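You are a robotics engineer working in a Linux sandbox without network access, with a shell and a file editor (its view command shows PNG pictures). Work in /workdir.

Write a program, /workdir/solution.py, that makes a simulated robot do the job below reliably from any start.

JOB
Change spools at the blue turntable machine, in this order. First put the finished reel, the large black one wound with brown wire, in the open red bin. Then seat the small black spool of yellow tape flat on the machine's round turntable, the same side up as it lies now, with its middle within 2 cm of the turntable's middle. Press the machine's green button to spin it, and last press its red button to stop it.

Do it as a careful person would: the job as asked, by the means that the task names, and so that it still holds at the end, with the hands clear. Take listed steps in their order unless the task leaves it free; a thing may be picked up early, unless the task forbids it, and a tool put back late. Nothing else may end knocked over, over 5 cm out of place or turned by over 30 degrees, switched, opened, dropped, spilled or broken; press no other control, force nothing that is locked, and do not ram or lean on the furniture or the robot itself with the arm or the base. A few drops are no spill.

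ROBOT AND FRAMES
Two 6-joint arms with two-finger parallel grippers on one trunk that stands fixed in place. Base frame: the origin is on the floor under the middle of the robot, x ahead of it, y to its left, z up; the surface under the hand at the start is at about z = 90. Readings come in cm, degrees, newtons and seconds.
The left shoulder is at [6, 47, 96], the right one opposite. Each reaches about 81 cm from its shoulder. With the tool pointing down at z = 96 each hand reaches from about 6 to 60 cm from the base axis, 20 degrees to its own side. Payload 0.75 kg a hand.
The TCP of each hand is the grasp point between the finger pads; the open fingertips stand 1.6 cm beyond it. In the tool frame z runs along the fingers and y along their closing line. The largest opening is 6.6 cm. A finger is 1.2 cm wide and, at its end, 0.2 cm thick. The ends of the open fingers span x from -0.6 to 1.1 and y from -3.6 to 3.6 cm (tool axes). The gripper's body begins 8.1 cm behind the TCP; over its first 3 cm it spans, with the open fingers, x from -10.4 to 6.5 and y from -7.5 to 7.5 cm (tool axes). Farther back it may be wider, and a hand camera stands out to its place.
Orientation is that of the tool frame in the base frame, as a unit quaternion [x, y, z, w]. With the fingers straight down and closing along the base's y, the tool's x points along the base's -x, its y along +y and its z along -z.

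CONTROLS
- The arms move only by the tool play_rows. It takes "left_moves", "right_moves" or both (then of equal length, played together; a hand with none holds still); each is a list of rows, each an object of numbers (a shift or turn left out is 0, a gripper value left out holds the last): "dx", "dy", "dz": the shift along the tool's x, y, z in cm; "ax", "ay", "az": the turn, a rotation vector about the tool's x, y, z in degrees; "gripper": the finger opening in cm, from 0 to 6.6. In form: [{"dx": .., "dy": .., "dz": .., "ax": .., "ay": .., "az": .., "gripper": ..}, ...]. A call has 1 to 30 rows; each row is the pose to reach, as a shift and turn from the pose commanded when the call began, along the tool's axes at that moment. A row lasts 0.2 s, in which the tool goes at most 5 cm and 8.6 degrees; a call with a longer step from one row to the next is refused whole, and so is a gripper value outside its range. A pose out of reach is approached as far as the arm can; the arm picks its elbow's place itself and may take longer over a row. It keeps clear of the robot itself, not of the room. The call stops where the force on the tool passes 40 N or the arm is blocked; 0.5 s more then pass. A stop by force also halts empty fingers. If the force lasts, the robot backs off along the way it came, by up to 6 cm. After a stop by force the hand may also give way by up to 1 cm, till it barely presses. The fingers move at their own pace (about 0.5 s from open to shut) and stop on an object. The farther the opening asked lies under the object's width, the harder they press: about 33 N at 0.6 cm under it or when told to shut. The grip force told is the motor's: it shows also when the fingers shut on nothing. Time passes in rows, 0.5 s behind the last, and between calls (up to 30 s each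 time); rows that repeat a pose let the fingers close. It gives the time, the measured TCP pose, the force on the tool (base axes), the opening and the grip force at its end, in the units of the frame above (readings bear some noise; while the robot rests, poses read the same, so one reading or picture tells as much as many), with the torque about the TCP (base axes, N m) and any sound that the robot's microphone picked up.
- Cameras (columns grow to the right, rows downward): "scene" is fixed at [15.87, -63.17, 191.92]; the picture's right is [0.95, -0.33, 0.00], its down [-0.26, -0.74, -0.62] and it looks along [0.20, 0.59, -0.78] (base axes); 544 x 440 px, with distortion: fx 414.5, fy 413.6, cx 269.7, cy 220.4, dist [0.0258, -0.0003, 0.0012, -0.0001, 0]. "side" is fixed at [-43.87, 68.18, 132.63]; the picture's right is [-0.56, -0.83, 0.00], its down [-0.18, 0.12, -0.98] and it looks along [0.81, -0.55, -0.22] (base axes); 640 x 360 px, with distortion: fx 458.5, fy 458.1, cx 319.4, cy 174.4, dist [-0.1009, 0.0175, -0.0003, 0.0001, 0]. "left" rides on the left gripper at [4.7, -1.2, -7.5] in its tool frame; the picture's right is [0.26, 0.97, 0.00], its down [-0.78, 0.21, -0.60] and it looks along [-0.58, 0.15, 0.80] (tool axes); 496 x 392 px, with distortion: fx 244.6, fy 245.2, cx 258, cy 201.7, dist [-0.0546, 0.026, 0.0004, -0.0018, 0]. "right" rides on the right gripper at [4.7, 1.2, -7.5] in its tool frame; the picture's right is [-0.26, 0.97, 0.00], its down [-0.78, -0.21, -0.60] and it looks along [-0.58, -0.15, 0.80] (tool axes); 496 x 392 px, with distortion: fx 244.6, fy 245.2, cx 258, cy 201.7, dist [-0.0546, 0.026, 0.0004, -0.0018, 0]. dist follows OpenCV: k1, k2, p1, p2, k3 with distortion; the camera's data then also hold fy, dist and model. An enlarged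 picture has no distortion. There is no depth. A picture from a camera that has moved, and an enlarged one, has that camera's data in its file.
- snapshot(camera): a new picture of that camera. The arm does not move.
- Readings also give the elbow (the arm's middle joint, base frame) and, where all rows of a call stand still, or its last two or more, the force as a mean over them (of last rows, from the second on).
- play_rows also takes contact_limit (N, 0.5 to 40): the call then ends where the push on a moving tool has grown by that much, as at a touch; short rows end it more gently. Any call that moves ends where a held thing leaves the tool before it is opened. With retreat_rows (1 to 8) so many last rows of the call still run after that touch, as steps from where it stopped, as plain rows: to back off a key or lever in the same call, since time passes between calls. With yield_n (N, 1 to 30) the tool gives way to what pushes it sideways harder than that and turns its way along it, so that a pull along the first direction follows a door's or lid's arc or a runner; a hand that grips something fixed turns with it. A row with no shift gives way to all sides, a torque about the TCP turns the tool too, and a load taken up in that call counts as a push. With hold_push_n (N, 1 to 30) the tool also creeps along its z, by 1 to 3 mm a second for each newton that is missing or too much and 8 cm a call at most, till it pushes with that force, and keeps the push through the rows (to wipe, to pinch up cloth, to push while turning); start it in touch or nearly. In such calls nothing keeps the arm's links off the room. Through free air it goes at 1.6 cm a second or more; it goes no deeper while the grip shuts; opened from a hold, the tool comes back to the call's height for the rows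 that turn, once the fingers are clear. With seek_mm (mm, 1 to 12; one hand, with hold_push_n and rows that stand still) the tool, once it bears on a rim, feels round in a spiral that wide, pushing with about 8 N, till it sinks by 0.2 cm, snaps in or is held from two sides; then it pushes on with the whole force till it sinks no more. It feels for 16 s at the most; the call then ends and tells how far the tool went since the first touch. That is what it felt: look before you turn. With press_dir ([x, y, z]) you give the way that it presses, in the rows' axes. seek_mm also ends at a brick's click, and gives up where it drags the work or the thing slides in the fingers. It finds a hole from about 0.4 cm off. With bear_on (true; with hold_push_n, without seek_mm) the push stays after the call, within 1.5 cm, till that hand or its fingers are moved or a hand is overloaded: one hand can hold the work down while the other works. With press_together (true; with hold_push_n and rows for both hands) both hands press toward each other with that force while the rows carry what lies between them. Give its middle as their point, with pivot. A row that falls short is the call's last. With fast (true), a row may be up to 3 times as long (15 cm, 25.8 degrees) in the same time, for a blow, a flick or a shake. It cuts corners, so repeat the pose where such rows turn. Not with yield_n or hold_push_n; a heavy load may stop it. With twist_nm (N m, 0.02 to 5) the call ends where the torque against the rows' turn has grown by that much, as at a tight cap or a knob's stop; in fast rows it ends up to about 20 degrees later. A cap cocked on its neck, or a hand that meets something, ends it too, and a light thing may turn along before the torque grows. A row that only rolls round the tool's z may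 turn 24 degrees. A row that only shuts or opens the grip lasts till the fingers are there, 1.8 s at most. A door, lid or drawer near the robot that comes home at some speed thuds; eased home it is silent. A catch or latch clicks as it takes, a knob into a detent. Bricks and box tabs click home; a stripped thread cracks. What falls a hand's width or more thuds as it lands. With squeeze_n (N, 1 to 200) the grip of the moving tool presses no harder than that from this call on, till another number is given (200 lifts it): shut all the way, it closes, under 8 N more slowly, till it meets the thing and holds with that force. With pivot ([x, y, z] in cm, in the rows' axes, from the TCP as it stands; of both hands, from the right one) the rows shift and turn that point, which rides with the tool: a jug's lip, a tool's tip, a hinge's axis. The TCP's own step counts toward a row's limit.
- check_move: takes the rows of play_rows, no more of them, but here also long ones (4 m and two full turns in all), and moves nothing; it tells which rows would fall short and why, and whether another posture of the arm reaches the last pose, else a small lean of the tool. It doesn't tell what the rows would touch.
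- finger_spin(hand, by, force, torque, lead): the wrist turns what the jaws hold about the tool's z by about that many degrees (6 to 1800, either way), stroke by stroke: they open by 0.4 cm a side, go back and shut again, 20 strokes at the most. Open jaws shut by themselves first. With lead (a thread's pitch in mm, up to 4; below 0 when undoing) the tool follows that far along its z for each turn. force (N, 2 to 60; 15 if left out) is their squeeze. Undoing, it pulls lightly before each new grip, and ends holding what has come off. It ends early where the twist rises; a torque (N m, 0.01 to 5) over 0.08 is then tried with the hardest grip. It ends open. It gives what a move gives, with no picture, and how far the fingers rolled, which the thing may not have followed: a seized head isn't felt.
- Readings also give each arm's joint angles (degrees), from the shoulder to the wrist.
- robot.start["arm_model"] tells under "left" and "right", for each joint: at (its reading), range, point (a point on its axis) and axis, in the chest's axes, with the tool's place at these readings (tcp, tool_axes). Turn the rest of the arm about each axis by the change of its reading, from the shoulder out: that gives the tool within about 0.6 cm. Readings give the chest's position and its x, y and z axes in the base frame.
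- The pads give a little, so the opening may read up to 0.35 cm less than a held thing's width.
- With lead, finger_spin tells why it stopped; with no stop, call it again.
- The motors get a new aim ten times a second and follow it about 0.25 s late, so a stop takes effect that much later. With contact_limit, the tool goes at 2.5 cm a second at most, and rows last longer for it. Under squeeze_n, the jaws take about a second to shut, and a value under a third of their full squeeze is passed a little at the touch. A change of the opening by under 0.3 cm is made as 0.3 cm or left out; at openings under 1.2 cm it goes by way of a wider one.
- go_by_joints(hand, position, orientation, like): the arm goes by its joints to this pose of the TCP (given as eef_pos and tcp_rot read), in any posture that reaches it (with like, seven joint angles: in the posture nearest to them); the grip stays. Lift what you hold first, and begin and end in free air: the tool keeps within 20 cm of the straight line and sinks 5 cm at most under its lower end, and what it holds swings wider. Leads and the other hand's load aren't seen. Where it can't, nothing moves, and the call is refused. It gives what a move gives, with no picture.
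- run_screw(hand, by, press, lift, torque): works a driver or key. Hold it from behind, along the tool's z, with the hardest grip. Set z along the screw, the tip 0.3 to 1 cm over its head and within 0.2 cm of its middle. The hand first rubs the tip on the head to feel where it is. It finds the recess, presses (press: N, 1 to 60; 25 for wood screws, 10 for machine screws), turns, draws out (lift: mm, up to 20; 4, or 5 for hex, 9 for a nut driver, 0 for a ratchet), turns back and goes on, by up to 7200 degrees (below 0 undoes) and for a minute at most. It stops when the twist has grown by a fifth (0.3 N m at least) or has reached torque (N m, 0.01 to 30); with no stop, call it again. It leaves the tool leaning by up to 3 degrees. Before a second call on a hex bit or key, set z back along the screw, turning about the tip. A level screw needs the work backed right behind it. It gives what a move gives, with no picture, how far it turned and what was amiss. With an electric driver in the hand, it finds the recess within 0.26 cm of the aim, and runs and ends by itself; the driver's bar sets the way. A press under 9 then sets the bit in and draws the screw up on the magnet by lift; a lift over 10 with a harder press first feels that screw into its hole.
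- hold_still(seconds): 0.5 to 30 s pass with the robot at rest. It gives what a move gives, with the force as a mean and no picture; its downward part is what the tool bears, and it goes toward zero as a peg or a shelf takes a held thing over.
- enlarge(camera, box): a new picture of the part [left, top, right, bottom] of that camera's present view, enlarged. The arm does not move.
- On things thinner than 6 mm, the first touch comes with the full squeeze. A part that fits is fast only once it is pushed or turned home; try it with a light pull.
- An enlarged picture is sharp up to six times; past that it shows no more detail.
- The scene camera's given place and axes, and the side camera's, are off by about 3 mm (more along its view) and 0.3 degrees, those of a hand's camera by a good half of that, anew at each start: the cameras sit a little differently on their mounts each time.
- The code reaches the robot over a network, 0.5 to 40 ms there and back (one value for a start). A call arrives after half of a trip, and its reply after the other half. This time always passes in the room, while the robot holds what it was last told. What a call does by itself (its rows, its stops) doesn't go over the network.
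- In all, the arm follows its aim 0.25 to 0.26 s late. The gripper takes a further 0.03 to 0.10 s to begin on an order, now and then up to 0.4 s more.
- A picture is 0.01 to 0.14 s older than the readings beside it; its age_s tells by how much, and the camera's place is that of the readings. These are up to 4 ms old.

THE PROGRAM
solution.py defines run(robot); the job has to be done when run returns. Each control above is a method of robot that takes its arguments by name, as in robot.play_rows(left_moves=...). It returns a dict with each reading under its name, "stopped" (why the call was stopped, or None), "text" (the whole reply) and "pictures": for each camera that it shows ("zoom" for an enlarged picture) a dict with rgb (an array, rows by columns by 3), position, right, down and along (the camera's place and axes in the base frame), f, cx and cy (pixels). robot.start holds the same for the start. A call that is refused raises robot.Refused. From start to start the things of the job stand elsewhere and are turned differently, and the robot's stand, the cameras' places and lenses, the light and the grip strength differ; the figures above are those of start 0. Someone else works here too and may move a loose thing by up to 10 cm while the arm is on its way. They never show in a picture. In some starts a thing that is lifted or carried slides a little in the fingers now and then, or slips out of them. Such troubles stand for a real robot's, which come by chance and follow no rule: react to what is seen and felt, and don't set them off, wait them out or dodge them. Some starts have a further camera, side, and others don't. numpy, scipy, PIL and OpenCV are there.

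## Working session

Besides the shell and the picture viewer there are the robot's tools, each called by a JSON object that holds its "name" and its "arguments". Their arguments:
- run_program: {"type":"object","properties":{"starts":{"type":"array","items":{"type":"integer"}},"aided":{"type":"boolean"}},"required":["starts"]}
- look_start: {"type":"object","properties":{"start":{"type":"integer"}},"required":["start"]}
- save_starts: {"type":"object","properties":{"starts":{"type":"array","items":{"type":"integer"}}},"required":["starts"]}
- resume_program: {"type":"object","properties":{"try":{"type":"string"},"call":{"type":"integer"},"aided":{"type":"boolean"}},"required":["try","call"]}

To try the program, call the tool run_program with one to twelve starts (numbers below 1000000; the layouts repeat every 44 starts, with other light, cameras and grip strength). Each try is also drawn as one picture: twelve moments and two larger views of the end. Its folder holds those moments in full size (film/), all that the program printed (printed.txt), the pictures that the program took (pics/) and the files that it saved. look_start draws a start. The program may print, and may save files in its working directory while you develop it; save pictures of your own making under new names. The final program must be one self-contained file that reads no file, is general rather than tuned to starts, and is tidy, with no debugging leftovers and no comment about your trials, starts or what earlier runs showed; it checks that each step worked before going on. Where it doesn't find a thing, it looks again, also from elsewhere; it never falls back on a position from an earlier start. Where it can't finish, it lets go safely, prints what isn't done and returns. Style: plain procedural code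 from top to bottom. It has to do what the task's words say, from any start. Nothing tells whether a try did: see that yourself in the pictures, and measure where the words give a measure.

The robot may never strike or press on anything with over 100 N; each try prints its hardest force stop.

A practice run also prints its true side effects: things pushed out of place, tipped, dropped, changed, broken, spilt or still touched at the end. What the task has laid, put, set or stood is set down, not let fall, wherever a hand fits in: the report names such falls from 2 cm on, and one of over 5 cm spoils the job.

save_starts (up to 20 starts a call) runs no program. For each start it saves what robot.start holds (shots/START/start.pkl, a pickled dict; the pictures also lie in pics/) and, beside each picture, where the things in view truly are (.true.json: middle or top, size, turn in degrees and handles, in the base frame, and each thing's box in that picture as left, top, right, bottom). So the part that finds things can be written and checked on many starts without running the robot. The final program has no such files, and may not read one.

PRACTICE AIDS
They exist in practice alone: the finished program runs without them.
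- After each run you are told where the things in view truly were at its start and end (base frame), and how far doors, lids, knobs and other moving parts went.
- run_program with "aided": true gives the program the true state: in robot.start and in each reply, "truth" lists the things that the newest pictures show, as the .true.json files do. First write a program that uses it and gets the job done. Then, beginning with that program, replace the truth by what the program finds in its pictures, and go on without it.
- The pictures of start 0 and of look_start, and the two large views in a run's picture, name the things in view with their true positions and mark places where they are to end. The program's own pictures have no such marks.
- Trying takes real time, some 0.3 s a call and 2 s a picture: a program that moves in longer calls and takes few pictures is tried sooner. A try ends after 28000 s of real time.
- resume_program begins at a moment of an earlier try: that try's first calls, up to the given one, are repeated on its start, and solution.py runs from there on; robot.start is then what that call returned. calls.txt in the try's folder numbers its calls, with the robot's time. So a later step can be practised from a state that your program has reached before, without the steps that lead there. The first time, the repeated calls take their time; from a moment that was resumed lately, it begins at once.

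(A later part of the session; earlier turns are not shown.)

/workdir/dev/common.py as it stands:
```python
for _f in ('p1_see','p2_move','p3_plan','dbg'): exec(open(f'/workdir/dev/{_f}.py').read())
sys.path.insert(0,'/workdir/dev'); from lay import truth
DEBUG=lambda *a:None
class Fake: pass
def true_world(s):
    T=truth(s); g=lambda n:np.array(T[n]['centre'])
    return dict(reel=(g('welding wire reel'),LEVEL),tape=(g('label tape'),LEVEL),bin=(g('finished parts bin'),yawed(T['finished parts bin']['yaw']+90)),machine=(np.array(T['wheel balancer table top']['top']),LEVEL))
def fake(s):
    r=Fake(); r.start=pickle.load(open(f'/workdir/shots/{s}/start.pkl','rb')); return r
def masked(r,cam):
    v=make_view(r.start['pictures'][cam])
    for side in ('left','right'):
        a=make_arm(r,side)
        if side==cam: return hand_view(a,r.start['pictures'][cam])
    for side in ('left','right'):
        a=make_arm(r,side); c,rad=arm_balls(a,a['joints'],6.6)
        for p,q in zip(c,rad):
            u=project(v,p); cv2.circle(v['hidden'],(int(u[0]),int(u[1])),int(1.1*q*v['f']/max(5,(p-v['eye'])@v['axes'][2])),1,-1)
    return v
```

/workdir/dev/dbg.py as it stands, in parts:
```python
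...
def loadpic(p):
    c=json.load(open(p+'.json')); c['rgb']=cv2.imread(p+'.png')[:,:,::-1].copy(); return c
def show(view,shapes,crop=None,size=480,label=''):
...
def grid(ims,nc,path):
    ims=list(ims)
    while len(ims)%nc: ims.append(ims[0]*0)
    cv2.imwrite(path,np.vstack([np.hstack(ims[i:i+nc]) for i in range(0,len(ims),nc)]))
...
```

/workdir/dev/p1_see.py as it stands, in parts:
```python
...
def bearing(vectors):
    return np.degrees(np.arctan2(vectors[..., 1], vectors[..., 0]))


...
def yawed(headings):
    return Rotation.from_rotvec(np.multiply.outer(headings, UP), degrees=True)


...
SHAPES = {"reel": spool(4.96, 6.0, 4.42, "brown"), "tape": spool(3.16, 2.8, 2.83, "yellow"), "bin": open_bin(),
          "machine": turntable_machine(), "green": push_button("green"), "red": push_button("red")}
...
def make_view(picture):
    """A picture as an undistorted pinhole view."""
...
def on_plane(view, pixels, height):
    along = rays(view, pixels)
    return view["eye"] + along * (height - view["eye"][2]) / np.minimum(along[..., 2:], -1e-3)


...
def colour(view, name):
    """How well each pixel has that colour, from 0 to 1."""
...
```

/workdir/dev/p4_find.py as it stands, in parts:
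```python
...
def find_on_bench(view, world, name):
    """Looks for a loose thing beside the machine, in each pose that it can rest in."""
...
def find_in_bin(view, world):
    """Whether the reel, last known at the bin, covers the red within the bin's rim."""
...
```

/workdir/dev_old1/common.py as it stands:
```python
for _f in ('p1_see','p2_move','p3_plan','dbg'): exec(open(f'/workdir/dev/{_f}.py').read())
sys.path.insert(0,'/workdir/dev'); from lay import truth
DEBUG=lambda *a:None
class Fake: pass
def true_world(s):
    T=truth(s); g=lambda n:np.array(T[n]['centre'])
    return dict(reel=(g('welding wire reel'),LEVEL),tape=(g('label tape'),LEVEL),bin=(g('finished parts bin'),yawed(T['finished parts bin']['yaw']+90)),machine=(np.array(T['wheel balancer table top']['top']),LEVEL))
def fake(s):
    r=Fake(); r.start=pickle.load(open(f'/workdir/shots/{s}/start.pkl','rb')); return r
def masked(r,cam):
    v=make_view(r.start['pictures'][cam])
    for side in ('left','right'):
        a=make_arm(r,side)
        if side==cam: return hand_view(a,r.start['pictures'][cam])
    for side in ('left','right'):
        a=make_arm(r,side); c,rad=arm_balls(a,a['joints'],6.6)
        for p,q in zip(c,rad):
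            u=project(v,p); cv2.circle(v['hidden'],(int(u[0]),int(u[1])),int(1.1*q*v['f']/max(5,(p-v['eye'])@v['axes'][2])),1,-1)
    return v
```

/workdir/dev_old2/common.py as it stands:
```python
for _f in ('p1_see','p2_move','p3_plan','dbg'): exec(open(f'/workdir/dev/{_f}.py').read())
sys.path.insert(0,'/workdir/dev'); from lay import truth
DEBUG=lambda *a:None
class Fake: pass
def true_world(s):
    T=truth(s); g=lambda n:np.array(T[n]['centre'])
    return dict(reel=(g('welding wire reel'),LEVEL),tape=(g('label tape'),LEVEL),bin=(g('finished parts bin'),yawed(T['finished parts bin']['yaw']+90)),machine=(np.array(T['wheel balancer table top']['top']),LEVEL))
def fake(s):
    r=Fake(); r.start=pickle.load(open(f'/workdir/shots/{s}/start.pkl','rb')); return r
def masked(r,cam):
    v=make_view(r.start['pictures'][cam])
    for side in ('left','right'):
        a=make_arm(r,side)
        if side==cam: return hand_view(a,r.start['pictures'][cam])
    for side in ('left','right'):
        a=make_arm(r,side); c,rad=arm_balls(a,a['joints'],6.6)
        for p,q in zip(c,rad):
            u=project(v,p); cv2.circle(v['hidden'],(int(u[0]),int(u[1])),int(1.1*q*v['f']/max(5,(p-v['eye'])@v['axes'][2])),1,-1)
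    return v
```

{"name": "run_program", "arguments": {"starts": [1,2,4,6], "aided": true}}

```text
start 1: the program ran to its end; ended at 178 s after 138 calls; force stops 0; side effects: none; picture: runs/018_start1/film.png
truly, at the start (base frame, cm): welding wire reel middle [42.8, -13.9, 93.0], turned 132.0 degrees; finished parts bin middle [49.0, -32.7, 93.7], turned -11.0 degrees; label tape middle [38.2, 7.7, 91.4], turned -79.0 degrees; wheel balancer table top top [60.0, 40.0, 101.7], turned -90.0 degrees; wheel balancer start button middle [31.2, 26.4, 95.0], slid to -0.0 (shut 0.0, open 0.4); wheel balancer stop button middle [31.2, 21.6, 95.0], slid to -0.0 (shut 0.0, open 0.4); wheel balancer table middle [60.0, 40.0, 101.1], turned to 0.0 degrees (shut 0.0, open 360.0)
truly, at the end (base frame, cm): welding wire reel middle [48.8, -32.8, 95.3], turned -100.0 degrees; finished parts bin middle [49.0, -32.7, 93.7], turned -11.0 degrees; label tape middle [59.4, 39.3, 103.1], turned -55.0 degrees; wheel balancer table top top [60.0, 40.0, 101.7], turned -16.0 degrees; wheel balancer start button middle [31.2, 26.4, 95.0], slid to -0.0 (shut 0.0, open 0.4); wheel balancer stop button middle [31.2, 21.6, 95.0], slid to -0.0 (shut 0.0, open 0.4)
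truly, parts that move: wheel balancer start button slides from 0 (shut) to 4 (open) mm: -0 at the start, -0 to 4 on the way, -0 at the end; wheel balancer stop button slides from 0 (shut) to 4 (open) mm: -0 at the start, -0 to 4 on the way, -0 at the end; wheel balancer table turns from 0 (shut) to 360 (open) degrees: 0 at the start, 0 to 1153.9 on the way, 1153.9 at the end; aero bench drawer slides from 0 (shut) to 351 (open) mm: 0 at the start, 0 to 0 on the way, 0 at the end
Done.

start 2: the program ran to its end; ended at 213 s after 174 calls; force stops 0; side effects: none; picture: runs/018_start2/film.png
truly, at the start (base frame, cm): welding wire reel middle [54.4, -8.0, 93.0], turned 16.0 degrees; finished parts bin middle [59.4, -26.1, 93.7], turned 21.0 degrees; label tape middle [41.7, 2.5, 91.4], turned 36.0 degrees; wheel balancer table top top [60.0, 35.0, 101.7], turned -90.0 degrees; wheel balancer start button middle [31.2, 21.4, 95.0], slid to -0.0 (shut 0.0, open 0.4); wheel balancer stop button middle [31.2, 16.6, 95.0], slid to -0.0 (shut 0.0, open 0.4); wheel balancer table middle [60.0, 35.0, 101.1], turned to 0.0 degrees (shut 0.0, open 360.0); aero bench drawer middle [43.3, -30.0, 77.3], slid to 0.0 (shut 0.0, open 35.1)
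truly, at the end (base frame, cm): welding wire reel middle [61.4, -25.7, 95.3], turned 110.0 degrees; finished parts bin middle [59.5, -26.1, 93.7], turned 21.0 degrees; label tape middle [59.5, 34.8, 103.1], turned -175.0 degrees; wheel balancer table top top [60.0, 35.0, 101.7], turned 0.0 degrees; wheel balancer start button middle [31.2, 21.4, 95.0], slid to -0.0 (shut 0.0, open 0.4); wheel balancer stop button middle [31.2, 16.6, 95.0], slid to -0.0 (shut 0.0, open 0.4)
truly, parts that move: wheel balancer start button slides from 0 (shut) to 4 (open) mm: -0 at the start, -0 to 4 on the way, -0 at the end; wheel balancer stop button slides from 0 (shut) to 4 (open) mm: -0 at the start, -0 to 4 on the way, -0 at the end; wheel balancer table turns from 0 (shut) to 360 (open) degrees: 0 at the start, 0 to 1170.4 on the way, 1170.4 at the end; aero bench drawer slides from 0 (shut) to 351 (open) mm: 0 at the start, 0 to 0 on the way, 0 at the end
Done.

start 4: the program ran to its end; ended at 213 s after 162 calls; force stops 0; side effects: none; picture: runs/018_start4/film.png
truly, at the start (base frame, cm): welding wire reel middle [51.7, -8.6, 93.0], turned 59.0 degrees; finished parts bin middle [60.9, -32.4, 93.7], turned 26.0 degrees; label tape middle [54.6, 5.9, 91.4], turned 157.0 degrees; wheel balancer table top top [75.0, 40.0, 101.7], turned -90.0 degrees; wheel balancer start button middle [46.2, 26.4, 95.0], slid to -0.0 (shut 0.0, open 0.4); wheel balancer stop button middle [46.2, 21.6, 95.0], slid to -0.0 (shut 0.0, open 0.4)
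truly, at the end (base frame, cm): welding wire reel middle [61.0, -31.5, 95.3], turned -61.0 degrees; finished parts bin middle [60.9, -32.4, 93.7], turned 26.0 degrees; label tape middle [74.6, 39.3, 103.1], turned -98.0 degrees; wheel balancer table top top [75.0, 40.0, 101.7], turned 31.0 degrees; wheel balancer start button middle [46.2, 26.4, 95.0], slid to -0.0 (shut 0.0, open 0.4); wheel balancer stop button middle [46.2, 21.6, 95.0], slid to -0.0 (shut 0.0, open 0.4)
truly, parts that move: wheel balancer start button slides from 0 (shut) to 4 (open) mm: -0 at the start, -0 to 4 on the way, -0 at the end; wheel balancer stop button slides from 0 (shut) to 4 (open) mm: -0 at the start, -0 to 4 on the way, -0 at the end; aero bench drawer slides from 0 (shut) to 351 (open) mm: 0 at the start, 0 to 0 on the way, 0 at the end; wheel balancer table turns from 0 (shut) to 360 (open) degrees: 0 at the start, 0 to 1200.6 on the way, 1200.6 at the end
Setback: the reel slipped out of the fingers
Done.

start 6: the program ran to its end; ended at 178 s after 143 calls; force stops 1, the hardest at 40 N; side effects: none; picture: runs/018_start6/film.png
truly, at the start (base frame, cm): welding wire reel middle [51.8, -5.9, 93.0], turned 112.0 degrees; finished parts bin middle [42.6, -34.1, 93.7], turned -102.0 degrees; label tape middle [38.9, -3.2, 91.4], turned -84.0 degrees; wheel balancer table top top [70.0, 35.0, 101.7], turned -90.0 degrees; wheel balancer start button middle [41.2, 21.4, 95.0], slid to -0.0 (shut 0.0, open 0.4); wheel balancer stop button middle [41.2, 16.6, 95.0], slid to -0.0 (shut 0.0, open 0.4)
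truly, at the end (base frame, cm): welding wire reel middle [41.9, -34.2, 95.3], turned -14.0 degrees; finished parts bin middle [42.6, -34.1, 93.7], turned -102.0 degrees; label tape middle [70.5, 34.8, 103.1], turned 52.0 degrees; wheel balancer table top top [70.0, 35.0, 101.7], turned 28.0 degrees; wheel balancer start button middle [41.2, 21.4, 95.0], slid to -0.0 (shut 0.0, open 0.4); wheel balancer stop button middle [41.2, 16.6, 95.0], slid to -0.0 (shut 0.0, open 0.4)
truly, parts that move: wheel balancer start button slides from 0 (shut) to 4 (open) mm: -0 at the start, -0 to 4 on the way, -0 at the end; wheel balancer stop button slides from 0 (shut) to 4 (open) mm: -0 at the start, -0 to 4 on the way, -0 at the end; aero bench drawer slides from 0 (shut) to 351 (open) mm: 0 at the start, 0 to 0 on the way, 0 at the end; wheel balancer table turns from 0 (shut) to 360 (open) degrees: 0 at the start, 0 to 1197.5 on the way, 1197.5 at the end
Done.
```

```bash
cd /workdir; grep -v -E "^  (move|travel)" runs/018_start4/log.txt | cut -c1-170 | sed -n 1,140p
```

```text
mount left [0.01 0.07 0.12] 0.88
mount right [ 0.21  0.07 -0.  ] 1.0
machine scene [ 74.34  40.43 101.7 ] 1.0
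survey scene False ['bin', 'reel', 'tape']
  bench bin [ 60.47 -31.97  93.7 ] 116 False 1.0
  bench reel [51.25 -7.96 92.96] 0 False 1.0
  bench tape [54.19  6.49 91.4 ] 0 False 0.91
WORLD {'machine': array([ 74.34,  40.43, 101.7 ]), 'reel': array([51.25, -7.96, 92.96]), 'bin': array([ 60.47, -31.97,  93.7 ]), 'tape': array([54.19,  6.49, 91.4 ])} [0.
ERROR {'machine': array([-0.66,  0.43]), 'reel': array([-0.45,  0.64]), 'tape': array([-0.41,  0.59]), 'bin': array([-0.43,  0.43])}
wall grip right 35.0 2.394765920534663 [ 2.06 -2.9   2.96]
  seen reel [51.68 -8.46 93.04] 0 lean [-0.46 -0.05  0.  ] 0.97
  seen reel [51.68 -8.46 93.05] 0 lean [-0.53 -0.02  0.  ] 0.98
  seen reel [51.68 -8.46 93.03] 0 lean [-0.52 -0.01  0.  ] 0.99
  grip 0 3.85 31.0 [49.77 -6.39 96.93]
  load [ 1.86 -3.01  3.32] [-0.57  0.01 -0.82] 0.96 0.98
tipping [4.4 2.7 0.  1.2] [ 47.55 -46.82  90.  ] 90.0 30
  STOP stopped in row 6 (right hand): the held thing left the tool; the commanded pose is now the measured one [-0.8, -0.9, 0.5] [ 41.3  -13.99 103.16]
TROUBLE the reel slipped out of the fingers
survey scene False ['bin', 'reel', 'tape']
  bench bin [ 60.7  -32.22  93.69] 116 False 1.0
  bench reel [ 46.89 -10.95  92.95] 1 False 0.99
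  bench tape [54.41  6.24 91.4 ] -1 False 0.92
WORLD {'machine': array([ 74.55,  40.18, 101.7 ]), 'reel': array([ 46.89, -10.95,  92.95]), 'bin': array([ 60.7 , -32.22,  93.69]), 'tape': array([54.41,  6.24, 91.4 ])} 
ERROR {'machine': array([-0.45,  0.18]), 'reel': array([-0.21,  0.45]), 'tape': array([-0.19,  0.34]), 'bin': array([-0.2 ,  0.18])}
wall grip right 20.0 1.8024735333839221 [1.29 2.9  3.26]
  seen reel [ 47.14 -11.18  92.96] 0 lean [-0.58  0.36  0.  ] 0.99
  seen reel [ 47.13 -11.14  93.  ] 0 lean [-0.48  0.45  0.  ] 1.0
  grip 0 3.94 31.1 [ 48.75 -13.56  96.36]
  load [1.14 2.94 3.13] [-0.32  0.   -0.95] 0.97 0.97
tipping [4.4 2.6 0.1 1.2] [ 47.77 -47.05  90.  ] -75.0 -30
  load [1.13 2.89 3.19] [-0.31  0.   -0.95] 0.58 0.61
  lower 1.05 -0.02 [2.3, -0.1, 2.7]
  lower 1.40 -0.08 [-1.0, 0.4, 3.5]
  lower 1.75 -0.02 [-3.8, -2.2, 2.3]
  lower 2.10 0.12 [-0.8, -3.6, 2.9]
  lower 2.45 -0.00 [1.1, 2.8, 4.1]
  lower 2.80 0.33 [0.3, 1.3, 5.3]
  lower 3.15 0.60 [-0.8, 1.9, 11.6]
  lower 3.50 0.92 [-1.1, 0.4, 15.4]
    first 0.51 other 0.57 [ 48.21 -46.15  94.73] [ 48.09 -46.18  94.79]
  seen reel [ 48.17 -46.38  95.19] 112 lean [-3.46 -0.75 -0.02] 0.57
binning 180.0 0.0 14.0 0.0 7.6 [  1.61   5.04  87.83 143.09   1.17   1.04   2.31   2.94]
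  seen bin [ 60.92 -32.4   93.69] 115 lean [-0.58  0.81  0.01] 0.95
    first 0.81 other 0.82 [ 48.3  -46.29  94.81] [ 48.3  -46.29  94.81]
  seen reel [ 48.3  -46.28  94.81] 107 lean [-0.57  0.82  0.01] 0.81
    first 0.78 other 0.78 [ 48.29 -46.23  94.83] [ 48.29 -46.23  94.83]
  seen reel [ 48.29 -46.22  94.83] 107 lean [-0.48  0.84  0.01] 0.78
  grip 0 5.96 31.8 [ 47.62 -46.43  99.23]
  load [ 0.47 -0.02  4.37] [ 0.  1. -0.] 0.71 0.73
  load [ 0.5  -0.02  5.  ] [0.01 1.   0.  ] 0.85 0.88
bin change 0.0044062203 12363.34
  lower 1.70 -0.33 [31.2, 7.6, 10.3]
  lower 2.70 -0.04 [30.4, 6.0, 8.6]
  lower 3.70 0.01 [29.9, 6.7, 7.6]
  lower 4.70 0.06 [29.8, 5.9, 7.8]
  lower 5.70 -0.41 [2.6, 0.6, 4.7]
  lower 6.70 -0.41 [-1.1, -1.1, 2.0]
  lower 7.70 -0.38 [3.0, 0.7, 5.8]
  lower 8.00 -0.10 [-11.2, -2.9, -3.3]
  lower 8.35 -0.37 [4.6, 0.2, 5.3]
  lower 8.70 -0.01 [-17.5, -5.1, -7.3]
  lower 9.05 0.27 [-23.5, -5.3, -8.1]
  lower 9.40 0.33 [5.5, 0.2, 8.3]
  lower 9.75 0.68 [3.5, -0.6, 8.7]
  grip 6.6 6.6 0.1 [ 59.28 -33.57 102.28]
survey scene False ['bin', 'reel', 'tape']
  bench bin [ 64.77 -32.95  93.75] -154 False 0.28
  bench reel [ 60.49 -31.12  94.97] 37 True 0.74
  bench tape [54.62  6.04 91.4 ] 1 False 0.92
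survey side False ['bin']
  bench bin [ 61.23 -32.78  93.73] 116 False 0.87
WORLD {'machine': array([ 74.77,  39.98, 101.7 ]), 'reel': array([ 60.49, -31.12,  94.97]), 'bin': array([ 61.23, -32.78,  93.73]), 'tape': array([54.62,  6.04, 91.4 ])} 
ERROR {'machine': array([-0.23, -0.02]), 'reel': array([-0.51,  0.38]), 'tape': array([0.02, 0.14]), 'bin': array([ 0.33, -0.38])}
shift left [ 74.77  39.98 103.1 ] cost 13.1 direct 13.1 tilt 52
  seen tape [55.21  6.75 91.05] 0 lean [-3.03  0.05  0.  ] 0.92
  seen tape [55.21  6.7  91.14] 0 lean [-3.1 -0.1 -0. ] 0.87
  grip 0 6.25 31.4 [54.92  6.63 92.02]
  load [0.41 0.08 0.72] [-0.78 -0.   -0.62] 0.79 0.83
offset [ 0.59  0.66 -0.  ]
  load [ 0.3  -0.03  0.61] [-0.72 -0.01 -0.69] 0.8 0.83
  lower 1.05 0.14 [35.4, -3.1, 5.6]
  lower 1.40 0.48 [-13.7, 1.5, -1.5]
  lower 1.75 0.19 [-5.6, 0.3, 0.9]
  lower 2.10 0.25 [5.0, -0.4, 7.0]
  lower 2.45 0.54 [28.0, -3.2, 2.0]
  lower 2.80 0.82 [22.2, -0.9, 13.5]
  grip 6.6 6.6 0.1 [ 74.43  40.66 103.82]
survey scene False ['bin', 'reel', 'tape']
  bench bin [ 60.7  -32.    93.74] 116 False 0.58
  bench reel [ 60.5  -31.11  94.96] 37 True 0.72
  bench tape [75.36 13.03 91.4 ] 4 False 0.26
survey scene True ['tape']
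  plate [ 75.11  39.86 101.7 ] 0.97 [ 74.77  40.81 103.06] 0.87
WORLD {'machine': array([ 74.77,  40.01, 101.7 ]), 'reel': array([ 60.5 , -31.11,  94.96]), 'bin': array([ 60.7 , -32.  ,  93.74]), 'tape': array([ 74.42,  40.95, 103.06]
ERROR {'machine': array([-0.23,  0.01]), 'reel': array([-0.5 ,  0.39]), 'tape': array([-0.18,  0.25]), 'bin': array([-0.2,  0.4])}
  seen red [46.73 22.48 95.17] -180 lean [ 0. -0.  0.] 1.0
  seen red [46.59 22.46 95.04] -180 lean [ 0. -0. -0.] 0.97
  seen green [46.6  27.22 95.29] -180 lean [ 0. -0. -0.] 0.99
  lamps {'green': (49, 42), 'red': (39, 34)}
buttons [ 0.02 -0.04  0.26] []
  press 0.7 [ 0.22  0.05 -0.  ] [-32.1, 13.3, 4.8] True 198.0
  lamps {'green': (250, 106), 'red': (40, 34)}
  time 200.3
  press 0.7 [ 0.24 -0.01  0.1 ] [-32.9, 17.7, 5.1] True 203.0
  lamps {'green': (51, 45), 'red': (43, 37)}
  time 205.3
survey scene False ['bin', 'reel', 'tape']
  bench bin [ 60.7  -31.98  93.74] 116 False 0.58
  bench reel [ 60.47 -30.99  94.96] 38 True 0.73
  bench tape [75.4 13.  91.4] 2 False 0.23
survey scene True ['tape']
  plate [ 75.11  39.87 101.7 ] 0.98 [ 74.76  39.46 103.07] 0.96
WORLD {'machine': array([ 74.77,  40.01, 101.7 ]), 'reel': array([ 60.47, -30.99,  94.96]), 'bin': array([ 60.7 , -31.98,  93.74]), 'tape': array([ 74.41,  39.6 , 103.07]
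ERROR {'machine': array([-0.23,  0.01]), 'reel': array([-0.53,  0.51]), 'tape': array([-0.19,  0.3 ]), 'bin': array([-0.2 ,  0.42])}
```

```bash
cd /workdir; grep -n -B6 -A6 STOP runs/018_start6/log.txt | cut -c1-220; grep -h -E "first|press|lamps|buttons|time" runs/018_start{1,2,6}/log.txt | cut -c1-150
```

```text
25-  move right [55.3   0.7  96.39] err [-0.06 -0.06 -0.11] [-0.1  0.3 -0.1] [-23.2, -21.0, -5.6] 59.5
26-  grip 0 3.99 32.8 [55.3   0.66 96.49]
27-  move right [55.3   0.66 98.49] err [-0.02 -0.04 -0.5 ] [-0.2  0.6 -0.1] [-14.9, -13.3, -3.7] 60.1
28-  load [ 1.88 -2.92  3.14] [-0.55 -0.01 -0.83] 0.92 0.97
29-tipping [5.6 3.3 0.  1.7] [ 49.17 -54.61  90.  ] 75.0 30
30-  travel right [ 48.23 -51.8   99.13] h 108.0 0.0 0.0 short 0.0 gap 1.1 [-12.   7. 103.  20.  39. -41.]
31:  STOP stopped in row 3 (right hand): the force on the tool passed its limit at 40 N (the readings are from after the stop); the commanded pose is now the me [-19.3, -18.3, 0.2] [54.84  0.1  97.07]
32-  travel right [ 48.23 -51.8   99.13] h 108.0 15.0 0.0 short 0.0 gap -0.0 [-12.   7. 103.  20.  39. -41.]
33-  load [ 1.57 -2.93  3.53] [-0.44 -0.02 -0.9 ] 0.9 0.91
34-  move right [ 48.14 -57.63 100.13] err [-0.01 -0.03  0.07] [ 0.2 -0.  -0.2] [0.9, -0.8, 4.5] 36.7
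35-  lower 1.05 -0.00 [0.5, 0.5, 2.5]
36-  lower 1.40 0.06 [-1.7, 2.0, 3.2]
37-  lower 1.75 -0.29 [1.1, -3.4, 3.6]
    first 0.82 other 0.82 [ 31.86 -16.29  94.83] [ 31.86 -16.29  94.83]
    first 0.71 other 0.82 [ 31.63 -16.29  94.96] [ 31.96 -16.28  94.82]
  lamps {'green': (41, 34), 'red': (38, 34)}
buttons [-0.39  0.03 -0.16] []
  press 0.7 [ 0.4  -0.28  0.13] [-24.8, 13.5, 4.1] True 162.4
  lamps {'green': (246, 97), 'red': (39, 34)}
  time 164.6
  press 0.7 [ 0.   -0.18 -0.02] [-25.3, 17.0, 6.3] True 167.3
  lamps {'green': (45, 37), 'red': (42, 37)}
  time 169.6
    first 0.74 other 0.74 [54.07 -7.09 93.4 ] [54.06 -7.09 93.4 ]
    first 0.65 other 0.88 [ 37.37 -15.3   94.32] [ 37.59 -15.14  94.83]
    first 0.68 other 0.85 [ 37.54 -15.03  94.8 ] [ 37.44 -14.96  94.86]
    first 0.67 other 0.66 [ 37.59 -15.3   94.83] [ 37.59 -15.3   94.83]
    first 0.69 other 0.80 [ 37.48 -15.09  94.88] [ 37.3  -14.96  94.97]
  lamps {'green': (47, 39), 'red': (38, 32)}
buttons [-0.02 -0.02 -0.06] []
  press 0.7 [ 0.33 -0.09 -0.01] [-20.1, 19.1, 3.4] True 197.6
  lamps {'green': (250, 104), 'red': (39, 33)}
  time 199.8
  press 0.7 [ 0.33 -0.13  0.05] [-16.3, 15.4, 2.7] True 202.4
  lamps {'green': (44, 37), 'red': (34, 30)}
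  time 204.7
    first 0.00 other 0.88 [52.74 -5.46 92.95] [57.4  -1.33 92.74]
    first 0.84 other 0.84 [57.27 -1.32 92.71] [57.27 -1.32 92.71]
    first 0.57 other 0.57 [57.35 -1.34 92.79] [57.35 -1.34 92.79]
    first 0.69 other 0.69 [ 49.43 -54.9   95.09] [ 49.43 -54.9   95.09]
    first 0.82 other 0.83 [ 49.42 -55.29  94.93] [ 49.42 -55.29  94.93]
    first 0.71 other 0.72 [ 49.1  -55.94  94.8 ] [ 49.12 -55.93  94.8 ]
    first 0.71 other 0.74 [ 49.27 -55.69  94.85] [ 49.27 -55.68  94.84]
  lamps {'green': (44, 38), 'red': (45, 37)}
buttons [ 0.03 -0.05 -0.04] []
  press 0.7 [ 0.31 -0.09  0.  ] [-21.5, 13.9, 2.8] True 162.4
  lamps {'green': (254, 135), 'red': (49, 42)}
  time 164.7
  press 0.7 [ 0.32 -0.15 -0.05] [-16.7, 13.8, 2.0] True 167.4
  lamps {'green': (45, 41), 'red': (47, 39)}
  time 169.4
```

```bash
cd /workdir; cat > dev/t_inbin.py <<'E'
exec(open('/workdir/dev/common.py').read())
src=open('/workdir/dev/p4_find.py').read(); exec(src)
cases=[]
for s,b,by,r in ((1,(49,-32.7),-11,(48.8,-32.8)),(2,(59.5,-26.1),21,(61.4,-25.7)),(4,(60.9,-32.4),26,(61,-31.5)),(6,(42.6,-34.1),-102,(41.9,-34.2))):
    fs=sorted(glob.glob(f'/workdir/runs/018_start{s}/pics/*_zoom.json'))
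    for f in fs:
        v=make_view(loadpic(f[:-5])); m=true_world(s)['machine'][0]
        c=on_plane(v,v['centre']*0+np.array(v['hidden'].shape[::-1])/2,93)
        if int(f.split('/')[-1][:3])>70 and abs(c[1]-m[1]+58)<18 and v['f']<1300: cases.append((s,f,np.r_[b,93.75],yawed(np.float64(by+90))))
ims=[]
for s,f,bp,br in cases:
    v=make_view(loadpic(f[:-5])); row=f'{s} {f[-13:-10]}'
    for mode in (0,1):
        W={'machine':true_world(s)['machine']}
        out=[]
        DEBUG=lambda *a:out.append(a)
        v2=dict(v,hidden=v['hidden'].copy())
        if mode: v2['hidden']|=cv2.dilate((colour(v,'black')>.5).astype(np.uint8),np.ones((5,5),np.uint8))
        find_on_bench(v2,W,'bin'); a=out[0]; row+=f' | {(a[2]-bp)[:2]} {(a[3]-bearing(br.apply([1,0,0]))+180)%360-180:.0f} {a[5]}'
    find_on_bench(v,W,'reel'); a=out[-1]; row+=f' | reel {a[2]} {a[4]} {a[5]}'
    W['bin']=bp,br; W['reel']=bp,br; find_in_bin(v,W); row+=' fill %.2f'%out[-1][1]
    print(row)
    if not ims or last!=s: ims.append(show(v2,[(SHAPES['bin']['parts'],bp,br)],1.6,400,str(s)))
    last=s
grid(ims,4,'/workdir/v/x.png')
E
python3 dev/t_inbin.py
```

```text
1 071 | [-0.41  1.3 ] 1 0.66 | [-0.4   1.32] -180 0.92 | reel [ 74.52 -25.1   93.  ] False 0.16 fill 0.52
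1 096 | [-0.27  1.26] 0 0.78 | [-0.25  2.24] -179 0.84 | reel [ 74.68 -26.82  94.96] True 0.24 fill 0.41
1 133 | [-0.36  1.3 ] 0 0.78 | [-0.24  2.2 ] -179 0.86 | reel [ 74.73 -25.51  93.  ] False 0.24 fill 0.41
1 160 | [-0.35  1.31] 0 0.77 | [-0.22  2.24] -180 0.85 | reel [ 74.64 -26.76  94.95] True 0.24 fill 0.41
2 078 | [0.41 0.23] 0 0.74 | [0.4  0.28] 0 0.91 | reel [ 78.13 -24.73  94.96] True 0.24 fill 0.49
2 103 | [0.49 0.13] 0 0.91 | [0.5  0.14] 0 1.0 | reel [ 61.77 -25.31  94.92] True 0.82 fill 0.48
2 136 | [0.49 0.14] 0 0.91 | [0.5  0.14] 0 1.0 | reel [ 61.9  -25.31  94.92] True 0.8 fill 0.47
2 171 | [0.48 0.11] 0 0.9 | [0.49 0.12] 0 0.99 | reel [ 61.74 -25.23  94.93] True 0.79 fill 0.49
2 199 | [0.48 0.11] 0 0.9 | [0.49 0.14] 0 0.99 | reel [ 61.86 -25.32  94.91] True 0.79 fill 0.49
4 125 | [-1.14  0.79] 6 0.46 | [-0.42  0.42] 0 0.99 | reel [ 60.06 -30.58  94.96] True 0.74 fill 0.57
4 126 | [ 0.34 -0.41] 0 0.87 | [ 0.34 -0.42] 0 0.91 | reel [ 91.47 -16.71  94.97] True 0.32 fill 0.18
4 161 | [-0.42  0.41] 0 0.99 | [-0.42  0.41] 0 0.98 | reel [ 60.01 -30.53  94.96] True 0.73 fill 0.56
4 188 | [-0.42  0.41] 0 0.98 | [-0.42  0.42] 0 0.98 | reel [ 60.05 -30.63  94.96] True 0.7 fill 0.57
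6 076 | [0.09 0.3 ] 0 0.92 | [0.09 0.3 ] 0 0.97 | reel [ 44.14 -30.09  94.97] True 0.37 fill 0.39
6 103 | [4.02 2.78] 90 0.44 | [0.12 0.3 ] 0 1.0 | reel [ 42.09 -33.71  94.96] True 0.73 fill 0.54
6 139 | [4.03 2.78] 90 0.44 | [0.16 0.31] 0 1.0 | reel [ 42.09 -33.72  94.96] True 0.74 fill 0.53
6 165 | [4.03 2.77] 90 0.44 | [0.16 0.31] 0 1.0 | reel [ 42.09 -33.69  94.96] True 0.76 fill 0.53
```

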